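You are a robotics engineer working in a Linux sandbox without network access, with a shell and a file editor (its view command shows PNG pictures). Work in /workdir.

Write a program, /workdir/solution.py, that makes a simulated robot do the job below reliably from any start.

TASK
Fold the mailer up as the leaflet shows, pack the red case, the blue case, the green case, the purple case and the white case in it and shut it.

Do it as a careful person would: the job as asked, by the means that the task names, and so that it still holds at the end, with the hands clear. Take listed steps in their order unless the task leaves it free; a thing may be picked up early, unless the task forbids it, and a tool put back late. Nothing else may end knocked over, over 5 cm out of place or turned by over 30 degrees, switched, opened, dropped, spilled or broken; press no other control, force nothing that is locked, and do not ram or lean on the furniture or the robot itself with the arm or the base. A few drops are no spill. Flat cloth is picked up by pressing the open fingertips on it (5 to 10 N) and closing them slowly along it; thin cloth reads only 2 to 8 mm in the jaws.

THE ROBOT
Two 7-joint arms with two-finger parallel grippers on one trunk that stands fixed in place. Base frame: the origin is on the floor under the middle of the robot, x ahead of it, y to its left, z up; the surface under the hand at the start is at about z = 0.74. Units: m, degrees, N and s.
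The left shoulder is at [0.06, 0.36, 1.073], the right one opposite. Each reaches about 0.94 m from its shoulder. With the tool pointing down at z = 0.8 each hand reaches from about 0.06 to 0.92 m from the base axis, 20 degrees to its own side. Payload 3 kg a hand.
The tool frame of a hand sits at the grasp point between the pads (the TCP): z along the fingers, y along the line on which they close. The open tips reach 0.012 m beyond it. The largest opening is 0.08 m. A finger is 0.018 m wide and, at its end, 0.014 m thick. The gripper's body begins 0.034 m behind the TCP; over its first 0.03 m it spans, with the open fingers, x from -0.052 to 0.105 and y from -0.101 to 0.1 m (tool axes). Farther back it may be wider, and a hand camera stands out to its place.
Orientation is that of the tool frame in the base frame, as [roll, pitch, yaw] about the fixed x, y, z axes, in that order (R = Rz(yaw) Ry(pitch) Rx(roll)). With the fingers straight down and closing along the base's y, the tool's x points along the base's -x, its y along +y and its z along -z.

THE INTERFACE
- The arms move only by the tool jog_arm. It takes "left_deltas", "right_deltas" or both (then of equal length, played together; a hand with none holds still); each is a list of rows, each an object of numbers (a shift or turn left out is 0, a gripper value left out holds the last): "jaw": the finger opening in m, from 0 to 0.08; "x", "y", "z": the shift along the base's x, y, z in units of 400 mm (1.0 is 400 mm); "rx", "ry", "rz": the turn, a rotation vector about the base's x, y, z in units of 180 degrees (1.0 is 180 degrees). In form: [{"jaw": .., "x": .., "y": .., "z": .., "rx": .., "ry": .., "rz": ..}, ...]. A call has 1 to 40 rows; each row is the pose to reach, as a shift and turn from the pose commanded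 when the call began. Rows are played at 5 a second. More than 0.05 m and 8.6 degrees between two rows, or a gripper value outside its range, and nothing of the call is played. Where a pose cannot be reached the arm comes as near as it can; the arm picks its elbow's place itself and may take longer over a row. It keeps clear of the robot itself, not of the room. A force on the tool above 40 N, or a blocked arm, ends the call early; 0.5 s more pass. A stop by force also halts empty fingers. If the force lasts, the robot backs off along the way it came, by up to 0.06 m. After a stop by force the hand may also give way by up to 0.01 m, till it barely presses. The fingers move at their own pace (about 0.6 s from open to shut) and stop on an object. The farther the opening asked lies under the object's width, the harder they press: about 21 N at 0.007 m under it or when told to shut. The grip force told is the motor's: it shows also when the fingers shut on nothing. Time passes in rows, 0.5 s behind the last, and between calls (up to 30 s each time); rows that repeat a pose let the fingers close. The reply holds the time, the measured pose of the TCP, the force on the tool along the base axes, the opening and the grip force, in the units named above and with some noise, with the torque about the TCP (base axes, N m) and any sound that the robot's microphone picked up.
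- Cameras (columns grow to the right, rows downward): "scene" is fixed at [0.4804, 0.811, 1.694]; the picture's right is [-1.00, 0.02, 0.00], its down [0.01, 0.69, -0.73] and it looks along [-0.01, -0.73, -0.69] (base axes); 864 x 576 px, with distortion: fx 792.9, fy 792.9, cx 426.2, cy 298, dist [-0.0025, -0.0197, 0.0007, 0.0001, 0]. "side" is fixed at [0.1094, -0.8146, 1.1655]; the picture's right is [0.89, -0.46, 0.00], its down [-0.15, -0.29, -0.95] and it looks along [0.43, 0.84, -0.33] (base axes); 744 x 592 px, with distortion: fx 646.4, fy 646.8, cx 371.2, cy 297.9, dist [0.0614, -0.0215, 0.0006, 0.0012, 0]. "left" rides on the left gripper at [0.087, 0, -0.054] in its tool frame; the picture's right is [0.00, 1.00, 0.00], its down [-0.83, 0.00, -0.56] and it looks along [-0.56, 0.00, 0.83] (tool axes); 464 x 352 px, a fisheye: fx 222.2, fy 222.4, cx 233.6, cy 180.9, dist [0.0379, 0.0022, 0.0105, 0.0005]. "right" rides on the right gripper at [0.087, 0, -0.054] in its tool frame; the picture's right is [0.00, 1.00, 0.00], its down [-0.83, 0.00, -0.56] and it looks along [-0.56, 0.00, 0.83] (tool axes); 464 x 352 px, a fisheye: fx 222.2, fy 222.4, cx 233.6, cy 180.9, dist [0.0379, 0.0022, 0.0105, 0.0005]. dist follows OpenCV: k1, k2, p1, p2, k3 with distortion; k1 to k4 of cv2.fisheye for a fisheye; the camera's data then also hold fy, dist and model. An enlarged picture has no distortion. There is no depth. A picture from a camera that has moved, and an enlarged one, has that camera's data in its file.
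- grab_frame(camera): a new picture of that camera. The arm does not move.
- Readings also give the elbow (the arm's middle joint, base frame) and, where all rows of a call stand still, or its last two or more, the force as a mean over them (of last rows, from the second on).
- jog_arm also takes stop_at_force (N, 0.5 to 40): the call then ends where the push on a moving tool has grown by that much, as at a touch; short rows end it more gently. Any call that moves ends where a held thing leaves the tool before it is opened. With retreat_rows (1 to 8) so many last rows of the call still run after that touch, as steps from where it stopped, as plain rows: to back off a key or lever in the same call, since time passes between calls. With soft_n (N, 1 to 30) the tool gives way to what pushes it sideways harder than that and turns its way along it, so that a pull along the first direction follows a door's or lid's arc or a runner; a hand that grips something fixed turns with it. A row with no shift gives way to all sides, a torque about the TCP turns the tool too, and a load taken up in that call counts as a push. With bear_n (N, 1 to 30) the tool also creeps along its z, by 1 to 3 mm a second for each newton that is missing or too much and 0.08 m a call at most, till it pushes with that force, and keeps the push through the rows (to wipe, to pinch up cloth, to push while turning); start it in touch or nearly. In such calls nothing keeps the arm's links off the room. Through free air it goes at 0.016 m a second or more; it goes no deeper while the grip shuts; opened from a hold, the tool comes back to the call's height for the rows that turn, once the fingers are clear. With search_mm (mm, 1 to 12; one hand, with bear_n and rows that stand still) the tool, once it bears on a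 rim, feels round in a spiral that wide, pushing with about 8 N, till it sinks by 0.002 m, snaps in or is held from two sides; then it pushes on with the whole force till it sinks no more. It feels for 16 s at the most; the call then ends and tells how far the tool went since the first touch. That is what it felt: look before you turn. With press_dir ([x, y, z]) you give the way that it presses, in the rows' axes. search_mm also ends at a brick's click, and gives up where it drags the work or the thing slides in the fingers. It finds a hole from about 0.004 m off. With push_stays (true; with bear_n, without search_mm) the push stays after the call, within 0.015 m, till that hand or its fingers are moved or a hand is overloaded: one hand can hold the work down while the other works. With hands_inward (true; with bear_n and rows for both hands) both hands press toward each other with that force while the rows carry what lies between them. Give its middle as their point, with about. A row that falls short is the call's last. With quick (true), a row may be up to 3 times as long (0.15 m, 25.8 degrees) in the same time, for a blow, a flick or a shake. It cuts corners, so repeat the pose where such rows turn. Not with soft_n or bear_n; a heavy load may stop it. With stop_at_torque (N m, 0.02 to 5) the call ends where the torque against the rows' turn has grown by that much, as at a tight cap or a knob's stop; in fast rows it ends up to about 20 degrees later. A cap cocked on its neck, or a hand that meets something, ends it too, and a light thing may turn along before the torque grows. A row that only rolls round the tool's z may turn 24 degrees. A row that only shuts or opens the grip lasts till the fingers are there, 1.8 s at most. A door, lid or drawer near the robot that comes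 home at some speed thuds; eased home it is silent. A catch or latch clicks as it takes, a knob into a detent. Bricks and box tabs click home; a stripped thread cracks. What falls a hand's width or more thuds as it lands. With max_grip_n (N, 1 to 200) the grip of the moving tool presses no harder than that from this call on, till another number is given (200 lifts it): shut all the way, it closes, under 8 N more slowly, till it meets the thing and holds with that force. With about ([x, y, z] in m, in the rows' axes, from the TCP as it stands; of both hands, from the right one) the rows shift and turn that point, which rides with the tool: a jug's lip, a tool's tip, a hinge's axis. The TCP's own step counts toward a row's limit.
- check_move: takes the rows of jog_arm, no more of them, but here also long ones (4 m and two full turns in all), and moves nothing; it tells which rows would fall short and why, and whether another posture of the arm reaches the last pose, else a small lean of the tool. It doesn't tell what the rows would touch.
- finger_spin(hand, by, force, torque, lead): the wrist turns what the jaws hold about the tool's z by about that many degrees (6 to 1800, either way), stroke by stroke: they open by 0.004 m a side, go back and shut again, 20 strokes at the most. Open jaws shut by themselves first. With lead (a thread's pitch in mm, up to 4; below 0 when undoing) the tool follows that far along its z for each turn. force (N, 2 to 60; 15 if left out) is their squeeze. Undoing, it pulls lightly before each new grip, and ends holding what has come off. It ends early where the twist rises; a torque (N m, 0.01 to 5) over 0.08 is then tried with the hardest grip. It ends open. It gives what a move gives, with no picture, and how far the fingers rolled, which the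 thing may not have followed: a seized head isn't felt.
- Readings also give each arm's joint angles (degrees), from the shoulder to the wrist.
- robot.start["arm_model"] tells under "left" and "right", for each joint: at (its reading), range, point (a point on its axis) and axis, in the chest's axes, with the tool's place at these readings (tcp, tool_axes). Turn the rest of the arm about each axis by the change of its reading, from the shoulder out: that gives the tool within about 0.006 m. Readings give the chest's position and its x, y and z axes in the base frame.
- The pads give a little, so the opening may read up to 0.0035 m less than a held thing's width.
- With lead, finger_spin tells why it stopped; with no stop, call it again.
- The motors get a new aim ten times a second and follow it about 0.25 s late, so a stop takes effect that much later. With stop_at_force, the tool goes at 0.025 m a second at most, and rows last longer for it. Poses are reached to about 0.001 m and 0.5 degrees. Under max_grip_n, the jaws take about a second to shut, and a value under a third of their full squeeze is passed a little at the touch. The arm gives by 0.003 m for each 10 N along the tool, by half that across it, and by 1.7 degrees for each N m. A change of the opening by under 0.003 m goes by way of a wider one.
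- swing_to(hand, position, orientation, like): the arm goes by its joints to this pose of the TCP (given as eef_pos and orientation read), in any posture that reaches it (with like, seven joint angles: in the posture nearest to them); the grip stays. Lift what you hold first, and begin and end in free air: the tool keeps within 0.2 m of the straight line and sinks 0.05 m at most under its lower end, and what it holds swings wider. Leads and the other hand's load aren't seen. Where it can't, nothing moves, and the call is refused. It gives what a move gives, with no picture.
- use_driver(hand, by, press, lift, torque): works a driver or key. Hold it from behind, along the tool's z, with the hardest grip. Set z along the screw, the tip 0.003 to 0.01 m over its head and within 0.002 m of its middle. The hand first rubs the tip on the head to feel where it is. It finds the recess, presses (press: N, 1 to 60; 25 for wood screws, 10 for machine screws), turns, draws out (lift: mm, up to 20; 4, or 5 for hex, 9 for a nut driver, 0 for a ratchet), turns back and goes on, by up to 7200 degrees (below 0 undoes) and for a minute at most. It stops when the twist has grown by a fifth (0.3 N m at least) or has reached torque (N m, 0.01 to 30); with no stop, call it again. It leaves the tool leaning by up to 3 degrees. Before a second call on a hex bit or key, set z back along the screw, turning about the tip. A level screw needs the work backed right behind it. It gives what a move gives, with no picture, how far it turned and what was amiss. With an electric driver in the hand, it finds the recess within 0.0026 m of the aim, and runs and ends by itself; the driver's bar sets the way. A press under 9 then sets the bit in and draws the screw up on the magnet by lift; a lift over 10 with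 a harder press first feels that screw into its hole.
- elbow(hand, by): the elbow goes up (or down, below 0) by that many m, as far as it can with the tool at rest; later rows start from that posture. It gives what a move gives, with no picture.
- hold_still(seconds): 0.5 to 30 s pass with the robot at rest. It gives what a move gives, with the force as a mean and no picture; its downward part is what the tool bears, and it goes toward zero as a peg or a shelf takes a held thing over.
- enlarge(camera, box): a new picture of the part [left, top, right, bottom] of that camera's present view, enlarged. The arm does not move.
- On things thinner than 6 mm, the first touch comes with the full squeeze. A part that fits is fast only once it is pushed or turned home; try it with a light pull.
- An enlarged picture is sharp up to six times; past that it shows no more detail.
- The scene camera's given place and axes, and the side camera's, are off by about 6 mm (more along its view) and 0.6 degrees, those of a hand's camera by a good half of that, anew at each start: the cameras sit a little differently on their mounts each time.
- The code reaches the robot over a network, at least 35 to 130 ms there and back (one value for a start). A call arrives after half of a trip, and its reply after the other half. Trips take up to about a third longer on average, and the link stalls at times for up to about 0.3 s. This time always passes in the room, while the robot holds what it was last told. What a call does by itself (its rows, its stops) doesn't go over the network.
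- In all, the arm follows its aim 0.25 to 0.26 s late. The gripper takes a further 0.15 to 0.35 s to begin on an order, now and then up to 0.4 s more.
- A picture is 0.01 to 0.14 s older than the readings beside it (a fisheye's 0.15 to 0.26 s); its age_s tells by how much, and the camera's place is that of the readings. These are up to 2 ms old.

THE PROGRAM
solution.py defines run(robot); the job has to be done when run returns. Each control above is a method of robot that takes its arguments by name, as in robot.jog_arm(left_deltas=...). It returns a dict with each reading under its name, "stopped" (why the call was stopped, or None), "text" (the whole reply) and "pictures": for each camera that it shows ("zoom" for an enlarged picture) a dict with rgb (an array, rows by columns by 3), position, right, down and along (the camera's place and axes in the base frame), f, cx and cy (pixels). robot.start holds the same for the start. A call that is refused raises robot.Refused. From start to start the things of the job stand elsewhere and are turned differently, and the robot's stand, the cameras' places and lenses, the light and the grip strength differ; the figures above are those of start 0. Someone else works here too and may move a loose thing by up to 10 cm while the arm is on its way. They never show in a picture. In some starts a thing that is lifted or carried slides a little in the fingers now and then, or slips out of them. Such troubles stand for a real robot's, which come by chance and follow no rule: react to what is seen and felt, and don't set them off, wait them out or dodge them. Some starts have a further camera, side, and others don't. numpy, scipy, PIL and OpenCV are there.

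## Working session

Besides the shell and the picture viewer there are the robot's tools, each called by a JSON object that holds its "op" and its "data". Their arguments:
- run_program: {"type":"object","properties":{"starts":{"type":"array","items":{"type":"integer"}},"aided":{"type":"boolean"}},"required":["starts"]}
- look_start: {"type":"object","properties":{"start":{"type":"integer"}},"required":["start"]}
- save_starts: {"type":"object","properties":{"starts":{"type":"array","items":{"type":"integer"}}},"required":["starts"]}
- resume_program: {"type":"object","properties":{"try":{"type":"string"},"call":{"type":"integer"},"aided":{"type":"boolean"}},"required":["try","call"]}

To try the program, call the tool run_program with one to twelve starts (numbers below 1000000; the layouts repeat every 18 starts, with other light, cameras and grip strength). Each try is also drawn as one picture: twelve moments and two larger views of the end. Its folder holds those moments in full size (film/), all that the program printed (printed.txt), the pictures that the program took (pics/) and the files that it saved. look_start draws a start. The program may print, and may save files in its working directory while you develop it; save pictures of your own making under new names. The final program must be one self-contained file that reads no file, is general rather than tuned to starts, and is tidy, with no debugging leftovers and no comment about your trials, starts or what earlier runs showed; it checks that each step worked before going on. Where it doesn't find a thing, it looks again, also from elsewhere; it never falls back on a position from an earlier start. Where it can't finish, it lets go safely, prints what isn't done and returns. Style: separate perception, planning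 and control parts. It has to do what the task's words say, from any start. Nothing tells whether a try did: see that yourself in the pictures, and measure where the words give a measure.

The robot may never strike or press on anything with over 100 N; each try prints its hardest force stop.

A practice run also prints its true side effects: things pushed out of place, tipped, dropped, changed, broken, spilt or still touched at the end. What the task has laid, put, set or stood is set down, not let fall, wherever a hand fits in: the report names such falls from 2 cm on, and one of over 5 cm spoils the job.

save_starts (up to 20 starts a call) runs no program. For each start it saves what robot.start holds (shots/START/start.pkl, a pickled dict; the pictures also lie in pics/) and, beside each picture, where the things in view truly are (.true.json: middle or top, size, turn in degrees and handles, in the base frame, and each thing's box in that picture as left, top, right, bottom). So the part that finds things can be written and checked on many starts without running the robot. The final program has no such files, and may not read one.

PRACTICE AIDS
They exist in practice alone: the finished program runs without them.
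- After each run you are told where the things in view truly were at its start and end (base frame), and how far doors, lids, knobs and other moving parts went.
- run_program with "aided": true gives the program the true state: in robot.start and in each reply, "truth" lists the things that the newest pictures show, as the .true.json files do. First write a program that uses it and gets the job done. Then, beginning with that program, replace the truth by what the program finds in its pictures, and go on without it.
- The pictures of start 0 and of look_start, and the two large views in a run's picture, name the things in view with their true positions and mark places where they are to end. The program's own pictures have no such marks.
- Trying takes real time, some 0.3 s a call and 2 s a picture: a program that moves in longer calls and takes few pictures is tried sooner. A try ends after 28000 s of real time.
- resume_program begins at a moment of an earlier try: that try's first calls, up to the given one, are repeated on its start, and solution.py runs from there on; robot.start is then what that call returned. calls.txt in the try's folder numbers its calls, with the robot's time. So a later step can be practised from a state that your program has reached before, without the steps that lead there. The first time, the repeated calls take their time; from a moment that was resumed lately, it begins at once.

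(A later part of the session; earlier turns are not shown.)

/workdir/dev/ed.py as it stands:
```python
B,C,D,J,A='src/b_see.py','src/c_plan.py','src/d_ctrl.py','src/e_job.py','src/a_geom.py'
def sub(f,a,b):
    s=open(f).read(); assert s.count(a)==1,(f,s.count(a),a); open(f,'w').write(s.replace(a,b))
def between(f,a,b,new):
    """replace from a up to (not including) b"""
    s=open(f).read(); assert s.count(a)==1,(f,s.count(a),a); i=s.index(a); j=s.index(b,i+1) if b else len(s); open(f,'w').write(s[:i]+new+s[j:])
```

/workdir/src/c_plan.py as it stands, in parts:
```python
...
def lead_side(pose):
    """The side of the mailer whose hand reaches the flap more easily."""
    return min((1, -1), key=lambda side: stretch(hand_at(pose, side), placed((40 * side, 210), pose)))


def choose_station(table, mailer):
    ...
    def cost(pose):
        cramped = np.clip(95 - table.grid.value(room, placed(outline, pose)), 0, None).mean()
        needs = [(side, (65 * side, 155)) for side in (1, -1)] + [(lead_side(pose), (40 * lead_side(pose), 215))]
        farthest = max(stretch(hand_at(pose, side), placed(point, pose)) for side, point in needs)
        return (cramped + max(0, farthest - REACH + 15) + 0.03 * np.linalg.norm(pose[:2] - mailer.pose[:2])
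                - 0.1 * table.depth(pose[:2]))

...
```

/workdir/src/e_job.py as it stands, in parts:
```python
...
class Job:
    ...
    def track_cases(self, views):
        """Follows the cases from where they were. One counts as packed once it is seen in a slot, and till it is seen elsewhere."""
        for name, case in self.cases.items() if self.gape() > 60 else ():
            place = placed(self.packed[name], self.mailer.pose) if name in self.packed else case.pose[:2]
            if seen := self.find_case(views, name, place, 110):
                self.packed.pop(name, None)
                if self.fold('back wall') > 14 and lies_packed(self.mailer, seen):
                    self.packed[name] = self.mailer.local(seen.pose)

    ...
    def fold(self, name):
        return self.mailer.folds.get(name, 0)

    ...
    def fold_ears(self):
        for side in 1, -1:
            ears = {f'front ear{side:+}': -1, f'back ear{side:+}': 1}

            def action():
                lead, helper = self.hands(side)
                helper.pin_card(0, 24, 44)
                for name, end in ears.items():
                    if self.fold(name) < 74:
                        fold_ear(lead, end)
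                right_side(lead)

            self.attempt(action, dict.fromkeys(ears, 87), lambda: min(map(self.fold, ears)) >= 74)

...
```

```bash
cd /workdir && ./lg 073_start10 3 | cut -c1-150; ./lg 073_start20 3 | tail -22| cut -c1-150; ./lg 073_start13 3 | tail -20 | grep -E "fold_ear|FIT|wait"| cut -c1-150
```

```text
== 073_start10
#### 3 folding in the ears (call 67, 167 s)
69 172s swing_elbow<pin J[[-37, 27, 70, 134, -32, 36, -32], [12, 2, 8, 137, 0, 41, -70]] | 
71 176s descend<lower |l -65,0.4,19.6 F0,0,0 j43.5/0 | 
72 178s feel_for<touch |l -65,-0.5,16.3 F-0,-0,0 j43.5/0 |  touch
73 180s hold_down<hold_down |l -65,-0.2,15.8 F-4,-5,22 j43.5/1 | 
75 185s descend<lower |l y-0.4 F25 |r 124,-40.8,24.5 F-1,0,0 j19.8/0 | 
76 186s fold_ear<fold_ears |l y-0.3 F22 |r 124,-95.6,24.4 F-0,0,0 j0.0/10 | fe+=-21
77 191s fold_ear<fold_ears |l y2.6 F23 |r 79,-50.0,24.8 F-1,-2,2 j0.0/10 | s+=86 fe+=117 M-1.8,8.8,-84 t0
78 196s wait<fold_ear |l y3.1 F23 | 
79 198s fold_ear<fold_ears |l y-0.8 F23 |r 70,-82.9,75.6 F1,0,-1 j0.0/10 | s+=89 fe+=66
81 203s descend<lower |l y-0.5 F24 |r 127,44.7,20.3 F-0,-0,-1 j0.0/10 | 
82 205s fold_ear<fold_ears |l y-0.8 F23 |r 125,95.9,23.9 F-0,-1,0 j0.0/10 | 
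83 210s fold_ear<fold_ears |l y-4.9 F25 |r 78,48.8,27.3 F-1,2,3 j0.0/10 | be+=130 M-1.5,-10.5,-92 t0
84 214s wait<fold_ear |l y-1.7 F24 |r y51.9 F3 | 
85 216s fold_ear<fold_ears |l y-0.1 F23 |r 70,82.2,76.1 F1,-0,0 j0.0/10 | be+=75
87 220s descend<lower |l y-0.4 F25 |r 125,-0.9,38.8 F1,1,-0 j0.0/11 | 
88 224s right_side<fold_ears |l y-0.3 F23 |r 103,0.3,38.3 F2,0,1 j0.0/10 | s+=93
89 224s right_side<fold_ears |l y-0.4 F23 |r 117,0.5,61.9 F-0,-0,-0 j0.0/10 |  M-2.5,-5.0,-92 t0
90 226s let_go<fold_ears |l y47.4 F23 |r 483,-134.6,110.5 F0,-0,0 j0.0/10 | 
94 230s swing_elbow<raise_elbows J[[6, 11, 22, 132, -7, 38, -58], [19, 8, 6, 135, -1, 36, -64]] | 
  FIT 2v matched 0.98 cpu 1.9 err [ 0.7 -0.4 -0. ] fe+=68/66 be+=77/75
  CASES  red:[486. 158.] m0.76 e0.9 a0
97 241s move_case<park |l 488,158.8,22.2 F1,-0,-0 j51.5/0 r[ 1 -1  9] t0 | 
98 243s grip<move_case |l 488,159.2,21.9 F0,0,-0 j36.3/42 r[2 1 9] t0 | 
99 244s move_case<park |l 487,159.0,66.2 F0,0,0 j36.3/41 r[1 0 8] t0 | 
100 245s move_case<park |l 498,174.7,67.4 F0,1,0 j36.3/42 r[1 0 8] t0 | 
101 248s lower_case<move_case |l 497,174.2,27.8 F1,0,0 j36.3/41 r[2 0 9] t0 | 
102 250s lower_case<move_case |l 497,174.9,21.8 F-1,-0,0 j36.3/42 r[1 0 9] t0 |  touch
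103 251s grip<release_case |l 497,174.9,21.8 F-0,-0,0 j44.1/0 r[1 0 9] t0 | 
104 253s release_case<move_case |l 497,174.7,83.9 F-0,1,-0 j44.1/0 r[ 1  0 71] t0 | 
106 259s swing_elbow<pin J[[-38, 27, 71, 135, -32, 36, -36], [16, 2, 4, 138, 0, 40, -70]] | 
108 263s descend<lower |l -65,0.4,20.6 F-0,-0,0 j44.1/0 | 
109 265s feel_for<touch |l -65,0.5,16.3 F-0,-0,1 j44.1/0 |  touch
110 268s hold_down<hold_down |l -65,0.8,15.8 F-4,-5,22 j44.1/0 | 
112 272s descend<lower |l y0.6 F24 |r 125,-42.4,25.4 F-0,-1,0 j25.8/0 | 
113 273s fold_ear<fold_ears |l y0.5 F23 |r 125,-94.9,24.0 F0,-0,0 j0.3/8 | 
114 278s fold_ear<fold_ears |l y1.1 F25 |r 78,-48.8,24.5 F-1,-1,0 j0.3/8 | s+=82 fe+=152
115 283s wait<fold_ear |l y1.7 F25 | 
116 285s fold_ear<fold_ears |l y0.6 F26 |r 69,-84.0,74.5 F0,0,-0 j0.3/8 | fe+=88
118 289s descend<lower |l y0.5 F26 |r 125,1.6,39.1 F-0,-0,0 j0.3/8 | 
119 292s right_side<fold_ears |l y0.5 F25 |r 106,-0.9,37.6 F-0,1,0 j0.3/8 | s+=92 touch
120 293s right_side<fold_ears |l y0.5 F24 |r 117,-1.8,60.7 F1,-0,-1 j0.3/8 | 
121 294s let_go<fold_ears |l y49.6 F25 |r 471,-131.0,108.7 F0,0,0 j0.3/8 | 
125 299s swing_elbow<raise_elbows J[[5, 10, 23, 133, -6, 38, -57], [23, 8, 2, 135, -1, 37, -64]] | 
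  FIT 2v matched 0.99 cpu 2.4 err [-0.   0.9  0.5] fe+=89/88 be+=76/75
127 307s swing_elbow<pin J[[2, 3, 21, 137, -2, 41, -66], [-44, 25, 74, 138, -31, 34, -35]] | 
129 311s descend<lower |r -65,0.4,21.7 F-1,-0,-0 j43.6/0 | 
130 313s feel_for<touch |r -65,0.5,16.3 F0,0,0 j43.6/0 |  touch
131 315s hold_down<hold_down |r -65,0.6,15.8 F-4,-4,22 j43.6/0 | 
133 319s descend<lower |l 125,-42.6,24.5 F-1,-0,-0 j0.1/32 |r y0.6 F24 | 
134 321s fold_ear<fold_ears |l 125,-97.3,25.5 F1,-0,1 j0.1/32 |r y0.5 F24 | fe-=-23
135 326s fold_ear<fold_ears |l 78,-50.2,24.2 F-1,-0,2 j0.1/32 |r y2.2 F23 | s-=83 fe-=149 M-1.2,2.7,-93 t0
136 330s wait<fold_ear |r y2.5 F23 | 
137 333s fold_ear<fold_ears |l 71,-84.4,73.1 F-0,0,-0 j0.1/32 |r y0.5 F21 | fe-=85
139 337s descend<lower |l 124,40.9,25.2 F-0,-0,1 j0.1/32 |r y0.5 F24 | 
140 339s fold_ear<fold_ears |l 125,95.3,24.7 F0,-0,0 j0.1/31 |r y0.5 F24 | be-=-24
141 344s fold_ear<fold_ears |l 80,50.1,22.9 F-0,0,-1 j0.1/32 |r y0.5 F23 | s-=80 be-=162
142 348s wait<fold_ear |r y2.4 F23 | 
143 351s fold_ear<fold_ears |l 71,82.4,71.8 F0,0,-1 j0.1/31 |r y0.4 F22 | be-=93
145 355s descend<lower |l 125,-1.5,37.3 F-1,0,1 j0.1/32 |r y0.4 F24 | 
146 358s right_side<fold_ears |l 104,-0.9,38.6 F0,1,-0 j0.1/32 |r y0.5 F24 | s-=92 touch
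147 359s right_side<fold_ears |l 119,0.4,61.2 F0,0,-0 j0.1/31 |r y0.5 F24 | 
148 360s let_go<fold_ears |l 481,104.6,110.6 F0,-0,0 j0.1/32 |r y-78.1 F24 | 
152 365s swing_elbow<raise_elbows J[[8, 11, 20, 132, -6, 38, -58], [2, 9, 23, 135, -6, 37, -61]] | 
  FIT 2v matched 1.00 cpu 2.4 err [0.6 0.6 0.5] fe-=88/84 be-=91/93
112 295s fold_ear<fold_ears |l 68,82.6,72.8 F0,-0,0 j0.0/22 |r y0.8 F24 | be-=77
114 300s descend<lower |l 124,0.7,38.6 F1,0,0 j0.0/22 |r y0.4 F25 | 
115 303s right_side<fold_ears |l 104,-0.3,37.4 F1,1,-0 j0.0/22 |r y0.5 F24 | s-=93 M-1.6,-3.3,-86 t0 touch
116 304s right_side<fold_ears |l 117,-1.7,60.5 F-0,0,-1 j0.0/22 |r y0.3 F23 | 
117 306s let_go<fold_ears |l 429,169.0,107.9 F-0,-0,-0 j0.0/22 |r y-12.5 F24 | 
121 311s swing_elbow<raise_elbows J[[25, 0, -2, 146, 0, 34, -67], [13, 8, 21, 136, -4, 37, -53]] | 
  FIT 2v matched 0.95 cpu 2.6 err [ 0.  -0.5 -0.5] fe-=68/68 be-=78/77
123 318s swing_elbow<pin J[[22, -7, -4, 148, 0, 38, -73], [-34, 25, 73, 138, -32, 35, -30]] | 
125 322s descend<lower |r -65,0.3,20.9 F-0,1,1 j43.5/0 | 
126 324s feel_for<touch |r -64,-0.3,16.6 F1,-1,0 j43.5/0 |  touch
127 327s hold_down<hold_down |r -64,-0.1,16.1 F-4,-4,22 j43.8/0 | 
129 331s descend<lower |l 125,-41.9,23.9 F-0,-0,-0 j0.0/17 |r y-0.3 F25 | 
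130 333s fold_ear<fold_ears |l 125,-97.5,24.7 F-0,-0,0 j0.0/17 |r y-0.3 F23 | 
131 338s fold_ear<fold_ears |l 79,-50.6,24.0 F-0,-1,1 j0.0/17 |r y0.2 F23 | s-=82 fe-=152
132 342s wait<fold_ear |r y0.5 F24 | 
133 345s fold_ear<fold_ears |l 71,-85.0,74.0 F-0,0,-0 j0.0/17 |r y-0.2 F22 | fe-=88
135 349s descend<lower |l 125,-0.2,38.7 F1,-0,0 j0.0/17 |r y-0.3 F24 | 
136 352s right_side<fold_ears |l 106,-0.4,38.0 F0,-1,0 j0.0/17 |r y-0.2 F23 | s-=92 touch
137 353s right_side<fold_ears |l 117,-0.5,61.4 F-0,1,0 j0.0/17 |r y-0.3 F22 | 
138 354s let_go<fold_ears |l 424,166.7,108.9 F0,1,-0 j0.0/17 |r y-14.8 F23 | 
142 360s swing_elbow<raise_elbows J[[34, 0, -11, 147, 0, 33, -66], [12, 7, 22, 137, -5, 36, -52]] | 
  FIT 2v matched 0.91 cpu 2.0 err [ 0.4 -0.7  0.3] fe-=87/88 be-=78/77
102 259s fold_ear<fold_ears |l 126,-95.7,25.2 F-0,0,0 j0.2/23 |r y0.2 F24 | fe-=-22
103 264s fold_ear<fold_ears |l 78,-49.2,24.5 F-2,-1,-0 j0.2/23 |r y0.4 F24 | s-=80 fe-=150
104 268s wait<fold_ear |r y1.5 F24 | 
105 270s fold_ear<fold_ears |l 69,-83.2,74.5 F0,-0,-0 j0.2/23 |r y0.1 F24 | fe-=86
108 277s fold_ear<fold_ears |l 124,96.0,25.1 F1,-0,-0 j0.2/24 |r y-0.1 F24 | be-=-17
109 282s fold_ear<fold_ears |l 79,50.1,25.4 F-0,1,1 j0.2/24 |r y-0.0 F23 | s-=78 be-=149
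110 286s wait<fold_ear |r y2.0 F23 | 
111 289s fold_ear<fold_ears |l 69,83.7,74.7 F0,-0,1 j0.2/24 |r y-0.0 F23 | be-=85
114 296s right_side<fold_ears |l 106,0.7,39.0 F0,-0,-1 j0.2/24 |r y-0.1 F22 | s-=92 touch
115 297s right_side<fold_ears |l 117,0.0,63.0 F0,-1,0 j0.2/23 |r y-0.0 F26 | s-=90
116 298s let_go<fold_ears |l 579,15.5,110.1 F-1,-0,-0 j0.2/24 |r y-166.2 F26 | 
  FIT 2v matched 0.95 cpu 2.2 err [-0.7  0.5 -0.4] fe-=88/86 be-=88/85
```

```bash
cd /workdir && python3 - <<'E'
exec(open('dev/ed.py').read())
sub(J,"if self.fold(name) < 74:","if self.fold(name) < 83:")
sub(J,"lambda: min(map(self.fold, ears)) >= 74)","lambda: min(map(self.fold, ears)) >= 83, 6)")
sub(J,"if self.fold('back wall') > 14 and lies_packed","if self.fold('flap') > 20 and lies_packed")
sub(C,"+ [(lead_side(pose), (40 * lead_side(pose), 215))]","+ [(lead_side(pose), (25 * lead_side(pose), 215))]")
E
./mk dev 9
```

```text
(no output)
```

{"op": "run_program", "data": {"starts": [24,26,27,29,30,32,33,34], "aided": true}}

```text
start 24: the program ran to its end; ended at 923 s after 405 calls; force stops 0; side effects: none; picture: runs/077_start24/film.png
truly, at the start (base frame, m): mailer middle [0.595, 0.083, 0.741], turned -106.0 degrees; red case middle [0.639, 0.265, 0.753], turned 19.0 degrees; mailer inside top [0.596, 0.083, 0.743], turned -106.0 degrees; blue case middle [0.748, 0.213, 0.753], turned -162.0 degrees; green case middle [0.84, 0.17, 0.753], turned -9.0 degrees; purple case middle [0.527, -0.153, 0.753], turned -171.0 degrees; white case middle [0.72, -0.225, 0.753], turned 9.0 degrees; mailer right side middle [0.564, -0.028, 0.741], turned to 0.0 degrees (shut 90.0, open 0.0); claw ring pattern middle [0.661, 0.437, 0.766], turned -99.0 degrees; mailer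 right front ear middle [0.49, -0.007, 0.741], turned to 0.0 degrees (shut 90.0, open 0.0); mailer right back ear middle [0.635, -0.047, 0.741], turned to 0.0 degrees (shut 90.0, open 0.0); claw ring pattern middle [0.661, 0.479, 0.766], turned -87.0 degrees; claw ring pattern middle [0.661, 0.521, 0.766], turned -95.0 degrees; mailer right lid wing middle [0.708, -0.058, 0.741], turned to 0.0 degrees (shut 90.0, open 0.0); mailer left front ear middle [0.553, 0.214, 0.741], turned to 0.0 degrees (shut 90.0, open 0.0); mailer left side middle [0.626, 0.194, 0.741], turned to 0.0 degrees (shut 90.0, open 0.0)
truly, at the end (base frame, m): mailer middle [0.546, 0.009, 0.741], turned -86.0 degrees; red case middle [0.578, -0.036, 0.756], turned -176.0 degrees; mailer inside top [0.548, 0.009, 0.743], turned -86.0 degrees; blue case middle [0.568, 0.057, 0.756], turned -85.0 degrees; green case middle [0.523, 0.053, 0.756], turned 4.0 degrees; purple case middle [0.532, -0.039, 0.756], turned -177.0 degrees; white case middle [0.551, 0.01, 0.756], turned 3.0 degrees; wooden cloth tray middle [0.664, -0.37, 0.76], turned -90.0 degrees; claw ring pattern middle [0.661, 0.437, 0.766], turned -99.0 degrees; mailer left side middle [0.54, 0.105, 0.76], turned to 91.6 degrees (shut 90.0, open 0.0); mailer left lid wing middle [0.545, 0.101, 0.763], turned to 92.2 degrees (shut 90.0, open 0.0); mailer right side middle [0.553, -0.087, 0.76], turned to 90.6 degrees (shut 90.0, open 0.0); mailer right lid wing middle [0.558, -0.082, 0.763], turned to 91.5 degrees (shut 90.0, open 0.0); mailer left front ear middle [0.488, 0.079, 0.759], turned to 89.5 degrees (shut 90.0, open 0.0); claw ring pattern middle [0.661, 0.479, 0.766], turned -87.0 degrees; mailer right front ear middle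 [0.498, -0.068, 0.76], turned to 89.5 degrees (shut 90.0, open 0.0)
truly, parts that move: mailer right side turns from 90 (shut) to 0 (open) degrees: 0 at the start, 0 to 157.4 on the way, 90.6 at the end; mailer right front ear turns from 90 (shut) to 0 (open) degrees: 0 at the start, -69.1 to 147.6 on the way, 89.5 at the end; mailer right back ear turns from 90 (shut) to 0 (open) degrees: 0 at the start, -69.1 to 160.9 on the way, 89.2 at the end; mailer right lid wing turns from 90 (shut) to 0 (open) degrees: 0 at the start, 0 to 156.7 on the way, 91.5 at the end; mailer left front ear turns from 90 (shut) to 0 (open) degrees: 0 at the start, -61.7 to 151.9 on the way, 89.5 at the end; mailer left side turns from 90 (shut) to 0 (open) degrees: 0 at the start, 0 to 155.1 on the way, 91.6 at the end; mailer front wall turns from 90 (shut) to 0 (open) degrees: -0 at the start, -0 to 91.5 on the way, 89.2 at the end; mailer wall top turns from 90 (shut) to 0 (open) degrees: -0 at the start, -0 to 99 on the way, 82.8 at the end
Looking again: the finger slipped over the edge of the card
Looking again: stopped in row 8 (right hand): the held thing left the tool; the commanded pose is now the measured one

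start 26: the program ran to its end; ended at 879 s after 376 calls; force stops 0; side effects: none; picture: runs/077_start26/film.png
truly, at the start (base frame, m): mailer middle [0.56, 0.004, 0.741], turned -93.0 degrees; red case middle [0.526, 0.244, 0.753], turned 49.0 degrees; mailer inside top [0.562, 0.004, 0.743], turned -93.0 degrees; blue case middle [0.679, 0.157, 0.753], turned -18.0 degrees; green case middle [0.73, 0.243, 0.753], turned 24.0 degrees; purple case middle [0.584, -0.188, 0.753], turned 12.0 degrees; white case middle [0.769, -0.176, 0.753], turned -119.0 degrees; wooden cloth tray middle [0.614, -0.32, 0.76], turned -90.0 degrees; mailer right side middle [0.553, -0.111, 0.741], turned to 0.0 degrees (shut 90.0, open 0.0); mailer left side middle [0.566, 0.119, 0.741], turned to 0.0 degrees (shut 90.0, open 0.0); mailer right back ear middle [0.628, -0.115, 0.741], turned to 0.0 degrees (shut 90.0, open 0.0); mailer right front ear middle [0.478, -0.107, 0.741], turned to 0.0 degrees (shut 90.0, open 0.0); mailer left back ear middle [0.641, 0.114, 0.741], turned to 0.0 degrees (shut 90.0, open 0.0); mailer left front ear middle [0.49, 0.123, 0.741], turned to 0.0 degrees (shut 90.0, open 0.0); mailer right lid wing middle [0.701, -0.11, 0.741], turned to 0.0 degrees (shut 90.0, open 0.0); mailer left lid wing middle [0.713, 0.101, 0.741], turned to 0.0 degrees (shut 90.0, open 0.0)
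truly, at the end (base frame, m): mailer middle [0.494, 0.037, 0.741], turned -86.0 degrees; red case middle [0.517, 0.087, 0.756], turned 4.0 degrees; mailer inside top [0.496, 0.038, 0.743], turned -86.0 degrees; blue case middle [0.523, -0.007, 0.756], turned -176.0 degrees; green case middle [0.472, 0.083, 0.756], turned 5.0 degrees; purple case middle [0.48, -0.011, 0.756], turned -86.0 degrees; white case middle [0.498, 0.038, 0.756], turned 4.0 degrees; wooden cloth tray middle [0.614, -0.32, 0.76], turned -90.0 degrees; mailer left lid wing middle [0.493, 0.129, 0.763], turned to 93.5 degrees (shut 90.0, open 0.0); mailer left side middle [0.488, 0.133, 0.76], turned to 91.8 degrees (shut 90.0, open 0.0); mailer left back ear middle [0.542, 0.116, 0.759], turned to 89.3 degrees (shut 90.0, open 0.0); claw ring pattern middle [0.611, 0.487, 0.766], turned -99.0 degrees; mailer left front ear middle [0.436, 0.107, 0.759], turned to 89.5 degrees (shut 90.0, open 0.0); mailer right side middle [0.501, -0.059, 0.76], turned to 90.5 degrees (shut 90.0, open 0.0); mailer right lid wing middle [0.506, -0.053, 0.763], turned to 93.1 degrees (shut 90.0, open 0.0); claw ring pattern middle [0.611, 0.529, 0.766], turned -87.0 degrees
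truly, parts that move: mailer right side turns from 90 (shut) to 0 (open) degrees: 0 at the start, 0 to 157.1 on the way, 90.5 at the end; mailer left side turns from 90 (shut) to 0 (open) degrees: 0 at the start, -0.1 to 156.9 on the way, 91.8 at the end; mailer right back ear turns from 90 (shut) to 0 (open) degrees: 0 at the start, -68.2 to 159.5 on the way, 89.2 at the end; mailer right front ear turns from 90 (shut) to 0 (open) degrees: 0 at the start, -68.3 to 149.2 on the way, 89.5 at the end; mailer left back ear turns from 90 (shut) to 0 (open) degrees: 0 at the start, -67.4 to 152.8 on the way, 89.3 at the end; mailer left front ear turns from 90 (shut) to 0 (open) degrees: 0 at the start, -67.4 to 152.1 on the way, 89.5 at the end; mailer right lid wing turns from 90 (shut) to 0 (open) degrees: 0 at the start, -0.1 to 158.2 on the way, 93.1 at the end; mailer left lid wing turns from 90 (shut) to 0 (open) degrees: 0 at the start, 0 to 158.6 on the way, 93.5 at the end

start 27: the program ran to its end; ended at 343 s after 153 calls; force stops 0; side effects: none; picture: runs/077_start27/film.png
truly, at the start (base frame, m): mailer middle [0.542, -0.014, 0.741], turned -102.0 degrees; red case middle [0.638, 0.187, 0.753], turned -157.0 degrees; mailer inside top [0.544, -0.014, 0.743], turned -102.0 degrees; blue case middle [0.459, 0.209, 0.753], turned 12.0 degrees; green case middle [0.747, 0.147, 0.753], turned -172.0 degrees; purple case middle [0.477, -0.196, 0.753], turned 113.0 degrees; white case middle [0.716, -0.213, 0.753], turned -132.0 degrees; claw ring pattern middle [0.611, 0.437, 0.766], turned -99.0 degrees; mailer left front ear middle [0.491, 0.114, 0.741], turned to 0.0 degrees (shut 90.0, open 0.0); mailer right back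 ear middle [0.592, -0.141, 0.741], turned to 0.0 degrees (shut 90.0, open 0.0); mailer right lid wing middle [0.665, -0.147, 0.741], turned to 0.0 degrees (shut 90.0, open 0.0); mailer left side middle [0.566, 0.099, 0.741], turned to 0.0 degrees (shut 90.0, open 0.0); claw ring pattern middle [0.611, 0.479, 0.766], turned -87.0 degrees; mailer right side middle [0.519, -0.126, 0.741], turned to 0.0 degrees (shut 90.0, open 0.0); wooden cloth tray middle [0.614, -0.37, 0.76], turned -90.0 degrees; claw ring pattern middle [0.611, 0.521, 0.766], turned -95.0 degrees
truly, at the end (base frame, m): mailer middle [0.481, -0.016, 0.741], turned -90.0 degrees; red case middle [0.638, 0.187, 0.753], turned -157.0 degrees; mailer inside top [0.483, -0.016, 0.743], turned -90.0 degrees; blue case middle [0.459, 0.209, 0.753], turned 12.0 degrees; green case middle [0.747, 0.147, 0.753], turned -172.0 degrees; purple case middle [0.435, -0.204, 0.753], turned 91.0 degrees; white case middle [0.716, -0.213, 0.753], turned -132.0 degrees; mailer left back ear middle [0.551, 0.092, 0.76], turned to -34.2 degrees (shut 90.0, open 0.0); mailer right back ear middle [0.552, -0.128, 0.757], turned to -38.0 degrees (shut 90.0, open 0.0); mailer left side middle [0.481, 0.079, 0.76], turned to 92.2 degrees (shut 90.0, open 0.0); mailer right side middle [0.482, -0.116, 0.76], turned to 80.1 degrees (shut 90.0, open 0.0); mailer left front ear middle [0.409, 0.092, 0.76], turned to -34.2 degrees (shut 90.0, open 0.0); mailer right front ear middle [0.411, -0.13, 0.757], turned to -38.2 degrees (shut 90.0, open 0.0); mailer left lid wing middle [0.628, 0.09, 0.742], turned to 0.0 degrees (shut 90.0, open 0.0); mailer right lid wing middle [0.63, -0.121, 0.742], turned to 0.1 degrees (shut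 90.0, open 0.0); mailer back wall middle [0.557, -0.016, 0.742], turned to 0.1 degrees (shut 90.0, open 0.0)
truly, parts that move: mailer left front ear turns from 90 (shut) to 0 (open) degrees: 0 at the start, -62.3 to 0 on the way, -34.2 at the end; mailer right back ear turns from 90 (shut) to 0 (open) degrees: 0 at the start, -67.8 to 0.1 on the way, -38 at the end; mailer right lid wing turns from 90 (shut) to 0 (open) degrees: 0 at the start, 0 to 0.1 on the way, 0.1 at the end; mailer left side turns from 90 (shut) to 0 (open) degrees: 0 at the start, 0 to 155.3 on the way, 92.2 at the end; mailer right side turns from 90 (shut) to 0 (open) degrees: 0 at the start, 0 to 157 on the way, 80.1 at the end; mailer left back ear turns from 90 (shut) to 0 (open) degrees: 0 at the start, -62.2 to 0.1 on the way, -34.2 at the end; mailer back wall turns from 90 (shut) to 0 (open) degrees: -0 at the start, -0.3 to 0.2 on the way, 0.1 at the end; mailer right front ear turns from 90 (shut) to 0 (open) degrees: 0 at the start, -67.8 to 0 on the way, -38.2 at the end
Looking again: something was in the way of the fingers
Looking again: something was in the way of the fingers
Looking again: something was in the way of the fingers
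Looking again: something was in the way of the fingers
Looking again: something was in the way of the fingers
Looking again: something was in the way of the fingers
FAILED it did not work in 6 tries

start 29: the program ran to its end; ended at 856 s after 358 calls; force stops 0; side effects: none; picture: runs/077_start29/film.png
truly, at the start (base frame, m): mailer middle [0.522, 0.076, 0.741], turned -81.0 degrees; red case middle [0.466, 0.261, 0.753], turned 110.0 degrees; mailer inside top [0.524, 0.076, 0.743], turned -81.0 degrees; blue case middle [0.571, 0.262, 0.753], turned -72.0 degrees; green case middle [0.798, 0.266, 0.753], turned 68.0 degrees; purple case middle [0.413, -0.193, 0.753], turned -111.0 degrees; white case middle [0.66, -0.173, 0.753], turned 122.0 degrees; claw ring pattern middle [0.561, 0.487, 0.766], turned -99.0 degrees; claw ring pattern middle [0.561, 0.529, 0.766], turned -87.0 degrees; mailer left side middle [0.503, 0.19, 0.741], turned to 0.0 degrees (shut 90.0, open 0.0); claw ring pattern middle [0.561, 0.571, 0.766], turned -95.0 degrees; casting flask middle [0.734, 0.48, 0.816], turned 90.0 degrees; mailer right back ear middle [0.614, -0.025, 0.741], turned to 0.0 degrees (shut 90.0, open 0.0); mailer left back ear middle [0.577, 0.202, 0.741], turned to 0.0 degrees (shut 90.0, open 0.0); mailer right side middle [0.541, -0.038, 0.741], turned to 0.0 degrees (shut 90.0, open 0.0); mailer left front ear middle [0.428, 0.177, 0.741], turned to 0.0 degrees (shut 90.0, open 0.0)
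truly, at the end (base frame, m): mailer middle [0.465, 0.056, 0.741], turned -87.0 degrees; red case middle [0.491, 0.102, 0.756], turned -178.0 degrees; mailer inside top [0.467, 0.056, 0.743], turned -87.0 degrees; blue case middle [0.445, 0.101, 0.756], turned 2.0 degrees; green case middle [0.495, 0.009, 0.756], turned -178.0 degrees; purple case middle [0.451, 0.008, 0.756], turned -178.0 degrees; white case middle [0.471, 0.056, 0.756], turned -88.0 degrees; wooden cloth tray middle [0.564, -0.32, 0.76], turned -90.0 degrees; mailer left lid wing middle [0.466, 0.147, 0.763], turned to 94.0 degrees (shut 90.0, open 0.0); mailer left side middle [0.461, 0.152, 0.76], turned to 90.7 degrees (shut 90.0, open 0.0); mailer left back ear middle [0.515, 0.133, 0.76], turned to 89.2 degrees (shut 90.0, open 0.0); claw ring pattern middle [0.561, 0.487, 0.766], turned -99.0 degrees; mailer left front ear middle [0.408, 0.127, 0.76], turned to 89.5 degrees (shut 90.0, open 0.0); claw ring pattern middle [0.561, 0.529, 0.766], turned -87.0 degrees; mailer lid middle [0.472, 0.056, 0.777], turned to 95.8 degrees (shut 90.0, open 0.0); mailer wall top middle [0.411, 0.053, 0.779], turned to 80.4 degrees (shut 90.0, open 0.0)
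truly, parts that move: mailer left side turns from 90 (shut) to 0 (open) degrees: 0 at the start, 0 to 156.6 on the way, 90.7 at the end; mailer right back ear turns from 90 (shut) to 0 (open) degrees: 0 at the start, -65.8 to 167.5 on the way, 89.3 at the end; mailer left back ear turns from 90 (shut) to 0 (open) degrees: 0 at the start, -66.7 to 153.7 on the way, 89.2 at the end; mailer right side turns from 90 (shut) to 0 (open) degrees: 0 at the start, 0 to 156.4 on the way, 91.8 at the end; mailer left front ear turns from 90 (shut) to 0 (open) degrees: 0 at the start, -66.7 to 146.7 on the way, 89.5 at the end; mailer back wall turns from 90 (shut) to 0 (open) degrees: -0 at the start, -0.2 to 91 on the way, 86.2 at the end; mailer left lid wing turns from 90 (shut) to 0 (open) degrees: 0 at the start, 0 to 160.3 on the way, 94 at the end; mailer lid turns from 90 (shut) to 0 (open) degrees: -0 at the start, -1.4 to 95.8 on the way, 95.8 at the end

start 30: the program ran to its end; ended at 383 s after 171 calls; force stops 0; side effects: none; picture: runs/077_start30/film.png
truly, at the start (base frame, m): mailer middle [0.58, 0.129, 0.741], turned -82.0 degrees; red case middle [0.713, 0.365, 0.753], turned -81.0 degrees; mailer inside top [0.582, 0.129, 0.743], turned -82.0 degrees; blue case middle [0.8, 0.303, 0.753], turned 93.0 degrees; green case middle [0.502, 0.311, 0.753], turned -180.0 degrees; purple case middle [0.652, -0.108, 0.753], turned -115.0 degrees; white case middle [0.755, -0.066, 0.753], turned 52.0 degrees; claw ring pattern middle [0.611, 0.537, 0.766], turned -99.0 degrees; claw ring pattern middle [0.611, 0.579, 0.766], turned -87.0 degrees; mailer left side middle [0.564, 0.243, 0.741], turned to 0.0 degrees (shut 90.0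, open 0.0); mailer left front ear middle [0.489, 0.232, 0.741], turned to 0.0 degrees (shut 90.0, open 0.0); claw ring pattern middle [0.611, 0.621, 0.766], turned -95.0 degrees; mailer left back ear middle [0.638, 0.253, 0.741], turned to 0.0 degrees (shut 90.0, open 0.0); drilled block middle [0.634, 0.6, 0.747], turned -90.0 degrees; casting flask middle [0.784, 0.53, 0.816], turned 90.0 degrees; claw ring pattern middle [0.611, 0.663, 0.766], turned -83.0 degrees
truly, at the end (base frame, m): mailer middle [0.493, 0.108, 0.741], turned -89.0 degrees; red case middle [0.713, 0.365, 0.753], turned -81.0 degrees; mailer inside top [0.494, 0.108, 0.743], turned -89.0 degrees; blue case middle [0.8, 0.303, 0.753], turned 93.0 degrees; green case middle [0.502, 0.311, 0.753], turned -180.0 degrees; purple case middle [0.652, -0.108, 0.753], turned -115.0 degrees; white case middle [0.755, -0.066, 0.753], turned 52.0 degrees; mailer left back ear middle [0.561, 0.221, 0.757], turned to -39.6 degrees (shut 90.0, open 0.0); mailer right side middle [0.494, 0.012, 0.76], turned to 92.4 degrees (shut 90.0, open 0.0); mailer right back ear middle [0.547, 0.034, 0.759], turned to 90.2 degrees (shut 90.0, open 0.0); mailer left side middle [0.492, 0.207, 0.76], turned to 81.2 degrees (shut 90.0, open 0.0); mailer right front ear middle [0.438, 0.034, 0.759], turned to 84.9 degrees (shut 90.0, open 0.0); mailer left front ear middle [0.42, 0.22, 0.758], turned to -37.0 degrees (shut 90.0, open 0.0); mailer right lid wing middle [0.642, 0.004, 0.742], turned to 0.1 degrees (shut 90.0, open 0.0); mailer left lid wing middle [0.639, 0.215, 0.742], turned to 0.0 degrees (shut 90.0, open 0.0); mailer back wall middle [0.568, 0.109, 0.742], turned to 0.1 degrees (shut 90.0, open 0.0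)
truly, parts that move: mailer left side turns from 90 (shut) to 0 (open) degrees: 0 at the start, 0 to 157.7 on the way, 81.2 at the end; mailer left front ear turns from 90 (shut) to 0 (open) degrees: 0 at the start, -70.1 to 0 on the way, -37 at the end; mailer left back ear turns from 90 (shut) to 0 (open) degrees: 0 at the start, -70 to 0.1 on the way, -39.6 at the end; mailer back wall turns from 90 (shut) to 0 (open) degrees: -0 at the start, -0 to 0.2 on the way, 0.1 at the end; mailer front wall turns from 90 (shut) to 0 (open) degrees: -0 at the start, -0 to 0.2 on the way, 0 at the end; mailer wall top turns from 90 (shut) to 0 (open) degrees: -0 at the start, -0 to -0 on the way, -0 at the end; mailer inner wall turns from 90 (shut) to 0 (open) degrees: 0 at the start, 0 to 0 on the way, -0 at the end; mailer right side turns from 90 (shut) to 0 (open) degrees: 0 at the start, 0 to 157.1 on the way, 92.4 at the end
Looking again: something was in the way of the fingers
Looking again: something was in the way of the fingers
Looking again: something was in the way of the fingers
Looking again: something was in the way of the fingers
Looking again: something was in the way of the fingers
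Looking again: something was in the way of the fingers
FAILED it did not work in 6 tries

start 32: the program ran to its end; ended at 463 s after 197 calls; force stops 0; side effects: none; picture: runs/077_start32/film.png
truly, at the start (base frame, m): mailer middle [0.522, -0.089, 0.741], turned -92.0 degrees; red case middle [0.618, 0.11, 0.753], turned -34.0 degrees; mailer inside top [0.523, -0.089, 0.743], turned -92.0 degrees; blue case middle [0.728, 0.083, 0.753], turned -55.0 degrees; green case middle [0.456, 0.107, 0.753], turned -135.0 degrees; purple case middle [0.665, -0.279, 0.753], turned 9.0 degrees; white case middle [0.505, -0.34, 0.753], turned 123.0 degrees; wooden cloth tray middle [0.564, -0.47, 0.76], turned -90.0 degrees; mailer right back ear middle [0.592, -0.206, 0.741], turned to 0.0 degrees (shut 90.0, open 0.0); mailer right side middle [0.518, -0.204, 0.741], turned to 0.0 degrees (shut 90.0, open 0.0); mailer right lid wing middle [0.666, -0.199, 0.741], turned to 0.0 degrees (shut 90.0, open 0.0); mailer right front ear middle [0.442, -0.201, 0.741], turned to 0.0 degrees (shut 90.0, open 0.0); casting flask middle [0.734, 0.33, 0.816], turned 90.0 degrees; claw ring pattern middle [0.561, 0.337, 0.766], turned -99.0 degrees; mailer left back ear middle [0.6, 0.023, 0.741], turned to 0.0 degrees (shut 90.0, open 0.0); mailer left side middle [0.526, 0.026, 0.741], turned to 0.0 degrees (shut 90.0, open 0.0)
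truly, at the end (base frame, m): mailer middle [0.447, -0.098, 0.742], turned -86.0 degrees; red case middle [0.618, 0.11, 0.753], turned -34.0 degrees; mailer inside top [0.449, -0.098, 0.743], turned -86.0 degrees; blue case middle [0.728, 0.083, 0.753], turned -55.0 degrees; green case middle [0.456, 0.107, 0.753], turned -135.0 degrees; purple case middle [0.665, -0.279, 0.753], turned 9.0 degrees; white case middle [0.505, -0.34, 0.753], turned 123.0 degrees; mailer left side middle [0.441, -0.002, 0.76], turned to 92.4 degrees (shut 90.0, open 0.0); mailer right side middle [0.453, -0.194, 0.76], turned to 92.4 degrees (shut 90.0, open 0.0); mailer right front ear middle [0.398, -0.174, 0.759], turned to 87.8 degrees (shut 90.0, open 0.0); mailer left front ear middle [0.388, -0.029, 0.759], turned to 87.4 degrees (shut 90.0, open 0.0); mailer left back ear middle [0.495, -0.02, 0.759], turned to 89.9 degrees (shut 90.0, open 0.0); mailer right back ear middle [0.502, -0.169, 0.759], turned to 96.9 degrees (shut 90.0, open 0.0); mailer front wall middle [0.372, -0.103, 0.742], turned to 0.0 degrees (shut 90.0, open 0.0); mailer wall top middle [0.35, -0.104, 0.742], turned to 0.4 degrees (shut 90.0, open 0.0); mailer inner wall middle [0.329, -0.105, 0.742], turned to -0.0 degrees (shut 90.0, open 0.0)
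truly, parts that move: mailer right back ear turns from 90 (shut) to 0 (open) degrees: 0 at the start, -68.4 to 167.3 on the way, 96.9 at the end; mailer right side turns from 90 (shut) to 0 (open) degrees: 0 at the start, 0 to 157.2 on the way, 92.4 at the end; mailer right lid wing turns from 90 (shut) to 0 (open) degrees: 0 at the start, 0 to 0 on the way, 0 at the end; mailer right front ear turns from 90 (shut) to 0 (open) degrees: 0 at the start, -68.5 to 151.6 on the way, 87.8 at the end; mailer left back ear turns from 90 (shut) to 0 (open) degrees: 0 at the start, -62.4 to 155.3 on the way, 89.9 at the end; mailer left side turns from 90 (shut) to 0 (open) degrees: 0 at the start, 0 to 155.3 on the way, 92.4 at the end; mailer back wall turns from 90 (shut) to 0 (open) degrees: -0 at the start, -0.2 to 0.2 on the way, 0.1 at the end; mailer lid turns from 90 (shut) to 0 (open) degrees: -0 at the start, -0.1 to 0.1 on the way, -0 at the end
Looking again: a pose was out of reach
Looking again: a pose was out of reach
Looking again: a pose was out of reach
Looking again: a pose was out of reach
FAILED it did not work in 4 tries

start 33: the program ran to its end; ended at 457 s after 207 calls; force stops 0; side effects: none; picture: runs/077_start33/film.png
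truly, at the start (base frame, m): mailer middle [0.48, 0.108, 0.741], turned -108.0 degrees; red case middle [0.689, 0.217, 0.753], turned -117.0 degrees; mailer inside top [0.481, 0.108, 0.743], turned -108.0 degrees; blue case middle [0.541, 0.282, 0.753], turned -23.0 degrees; green case middle [0.722, 0.283, 0.753], turned 107.0 degrees; purple case middle [0.738, -0.173, 0.753], turned -35.0 degrees; white case middle [0.658, -0.157, 0.753], turned 106.0 degrees; mailer left front ear middle [0.442, 0.241, 0.741], turned to 0.0 degrees (shut 90.0, open 0.0); mailer left side middle [0.515, 0.218, 0.741], turned to 0.0 degrees (shut 90.0, open 0.0); wooden cloth tray middle [0.564, -0.32, 0.76], turned -90.0 degrees; mailer left back ear middle [0.585, 0.195, 0.741], turned to 0.0 degrees (shut 90.0, open 0.0); mailer right lid wing middle [0.589, -0.037, 0.741], turned to 0.0 degrees (shut 90.0, open 0.0); claw ring pattern middle [0.561, 0.487, 0.766], turned -99.0 degrees; mailer front wall middle [0.408, 0.131, 0.741], turned to -0.0 degrees (shut 90.0, open 0.0); mailer wall top middle [0.387, 0.138, 0.741], turned to -0.0 degrees (shut 90.0, open 0.0); mailer inner wall middle [0.367, 0.144, 0.741], turned to -0.0 degrees (shut 90.0, open 0.0)
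truly, at the end (base frame, m): mailer middle [0.43, 0.058, 0.741], turned -91.0 degrees; red case middle [0.689, 0.217, 0.753], turned -117.0 degrees; mailer inside top [0.432, 0.058, 0.743], turned -91.0 degrees; blue case middle [0.614, 0.265, 0.753], turned 0.0 degrees; green case middle [0.722, 0.283, 0.753], turned 107.0 degrees; purple case middle [0.738, -0.173, 0.753], turned -35.0 degrees; white case middle [0.658, -0.157, 0.753], turned 106.0 degrees; mailer wall top middle [0.377, 0.059, 0.779], turned to 80.4 degrees (shut 90.0, open 0.0); mailer left front ear middle [0.378, 0.133, 0.759], turned to 89.5 degrees (shut 90.0, open 0.0); mailer left side middle [0.432, 0.154, 0.76], turned to 91.0 degrees (shut 90.0, open 0.0); mailer inner wall middle [0.38, 0.059, 0.762], turned to 98.4 degrees (shut 90.0, open 0.0); mailer front wall middle [0.373, 0.06, 0.76], turned to 89.3 degrees (shut 90.0, open 0.0); mailer left back ear middle [0.484, 0.132, 0.759], turned to 91.7 degrees (shut 90.0, open 0.0); mailer right front ear middle [0.375, -0.014, 0.759], turned to 89.5 degrees (shut 90.0, open 0.0); mailer back wall middle [0.505, 0.057, 0.742], turned to 0.0 degrees (shut 90.0, open 0.0); mailer right side middle [0.428, -0.038, 0.76], turned to 91.9 degrees (shut 90.0, open 0.0)
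truly, parts that move: mailer left front ear turns from 90 (shut) to 0 (open) degrees: 0 at the start, -67.5 to 149.3 on the way, 89.5 at the end; mailer left side turns from 90 (shut) to 0 (open) degrees: 0 at the start, 0 to 156.9 on the way, 91 at the end; mailer left back ear turns from 90 (shut) to 0 (open) degrees: 0 at the start, -67.4 to 158.5 on the way, 91.7 at the end; mailer right lid wing turns from 90 (shut) to 0 (open) degrees: 0 at the start, 0 to 0.2 on the way, 0.2 at the end; mailer front wall turns from 90 (shut) to 0 (open) degrees: -0 at the start, -0 to 91.3 on the way, 89.3 at the end; mailer wall top turns from 90 (shut) to 0 (open) degrees: -0 at the start, -0 to 99.2 on the way, 80.4 at the end; mailer inner wall turns from 90 (shut) to 0 (open) degrees: -0 at the start, -0 to 108.6 on the way, 98.4 at the end; mailer back wall turns from 90 (shut) to 0 (open) degrees: -0 at the start, -0 to 1.4 on the way, 0 at the end
Looking again: the finger slipped over the edge of the card
Looking again: a pose was out of reach
Looking again: a pose was out of reach
Looking again: a pose was out of reach
Looking again: a pose was out of reach
Looking again: a pose was out of reach
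Looking again: a pose was out of reach
FAILED it did not work in 6 tries

start 34: the program ran to its end; ended at 28 s after 24 calls; force stops 0; side effects: none; picture: runs/077_start34/film.png
truly, at the start (base frame, m): mailer middle [0.587, 0.114, 0.741], turned -110.0 degrees; red case middle [0.63, 0.307, 0.753], turned -150.0 degrees; mailer inside top [0.588, 0.113, 0.743], turned -110.0 degrees; blue case middle [0.557, 0.307, 0.753], turned -52.0 degrees; green case middle [0.817, 0.286, 0.753], turned -79.0 degrees; purple case middle [0.726, -0.135, 0.753], turned 71.0 degrees; white case middle [0.83, -0.117, 0.753], turned 29.0 degrees; mailer right side middle [0.548, 0.005, 0.741], turned to 0.0 degrees (shut 90.0, open 0.0); mailer right back ear middle [0.618, -0.019, 0.741], turned to 0.0 degrees (shut 90.0, open 0.0); mailer right front ear middle [0.477, 0.031, 0.741], turned to 0.0 degrees (shut 90.0, open 0.0); mailer right lid wing middle [0.69, -0.035, 0.741], turned to 0.0 degrees (shut 90.0, open 0.0); wooden cloth tray middle [0.664, -0.27, 0.76], turned -90.0 degrees; mailer left front ear middle [0.554, 0.247, 0.741], turned to 0.0 degrees (shut 90.0, open 0.0); mailer back wall middle [0.658, 0.088, 0.741], turned to -0.0 degrees (shut 90.0, open 0.0); claw ring pattern middle [0.661, 0.537, 0.766], turned -99.0 degrees; mailer front wall middle [0.516, 0.139, 0.741], turned to -0.0 degrees (shut 90.0, open 0.0)
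truly, at the end (base frame, m): mailer middle [0.587, 0.114, 0.741], turned -110.0 degrees; red case middle [0.63, 0.307, 0.753], turned -150.0 degrees; mailer inside top [0.588, 0.113, 0.743], turned -110.0 degrees; blue case middle [0.557, 0.307, 0.753], turned -52.0 degrees; green case middle [0.817, 0.286, 0.753], turned -79.0 degrees; purple case middle [0.726, -0.135, 0.753], turned 71.0 degrees; white case middle [0.83, -0.117, 0.753], turned 29.0 degrees; mailer left front ear middle [0.554, 0.247, 0.741], turned to 0.0 degrees (shut 90.0, open 0.0); mailer right front ear middle [0.477, 0.031, 0.741], turned to 0.0 degrees (shut 90.0, open 0.0); mailer inner wall middle [0.475, 0.154, 0.741], turned to -0.0 degrees (shut 90.0, open 0.0); mailer right side middle [0.548, 0.005, 0.741], turned to 0.0 degrees (shut 90.0, open 0.0); mailer wall top middle [0.495, 0.146, 0.741], turned to -0.0 degrees (shut 90.0, open 0.0); mailer front wall middle [0.516, 0.139, 0.741], turned to -0.0 degrees (shut 90.0, open 0.0); mailer right back ear middle [0.618, -0.019, 0.741], turned to 0.0 degrees (shut 90.0, open 0.0); mailer left side middle [0.625, 0.222, 0.741], turned to 0.0 degrees (shut 90.0, open 0.0); mailer right lid wing middle [0.69, -0.035, 0.741], turned to 0.0 degrees (shut 90.0, open 0.0)
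truly, parts that move: mailer right side turns from 90 (shut) to 0 (open) degrees: 0 at the start, 0 to 0 on the way, 0 at the end; mailer right back ear turns from 90 (shut) to 0 (open) degrees: 0 at the start, 0 to 0 on the way, 0 at the end; mailer right front ear turns from 90 (shut) to 0 (open) degrees: 0 at the start, 0 to 0 on the way, 0 at the end; mailer right lid wing turns from 90 (shut) to 0 (open) degrees: 0 at the start, 0 to 0 on the way, 0 at the end; mailer left front ear turns from 90 (shut) to 0 (open) degrees: 0 at the start, 0 to 0 on the way, 0 at the end; mailer back wall turns from 90 (shut) to 0 (open) degrees: -0 at the start, -0 to -0 on the way, -0 at the end; mailer front wall turns from 90 (shut) to 0 (open) degrees: -0 at the start, -0 to -0 on the way, -0 at the end; mailer wall top turns from 90 (shut) to 0 (open) degrees: -0 at the start, -0 to -0 on the way, -0 at the end
FAILED the white case was not found
```

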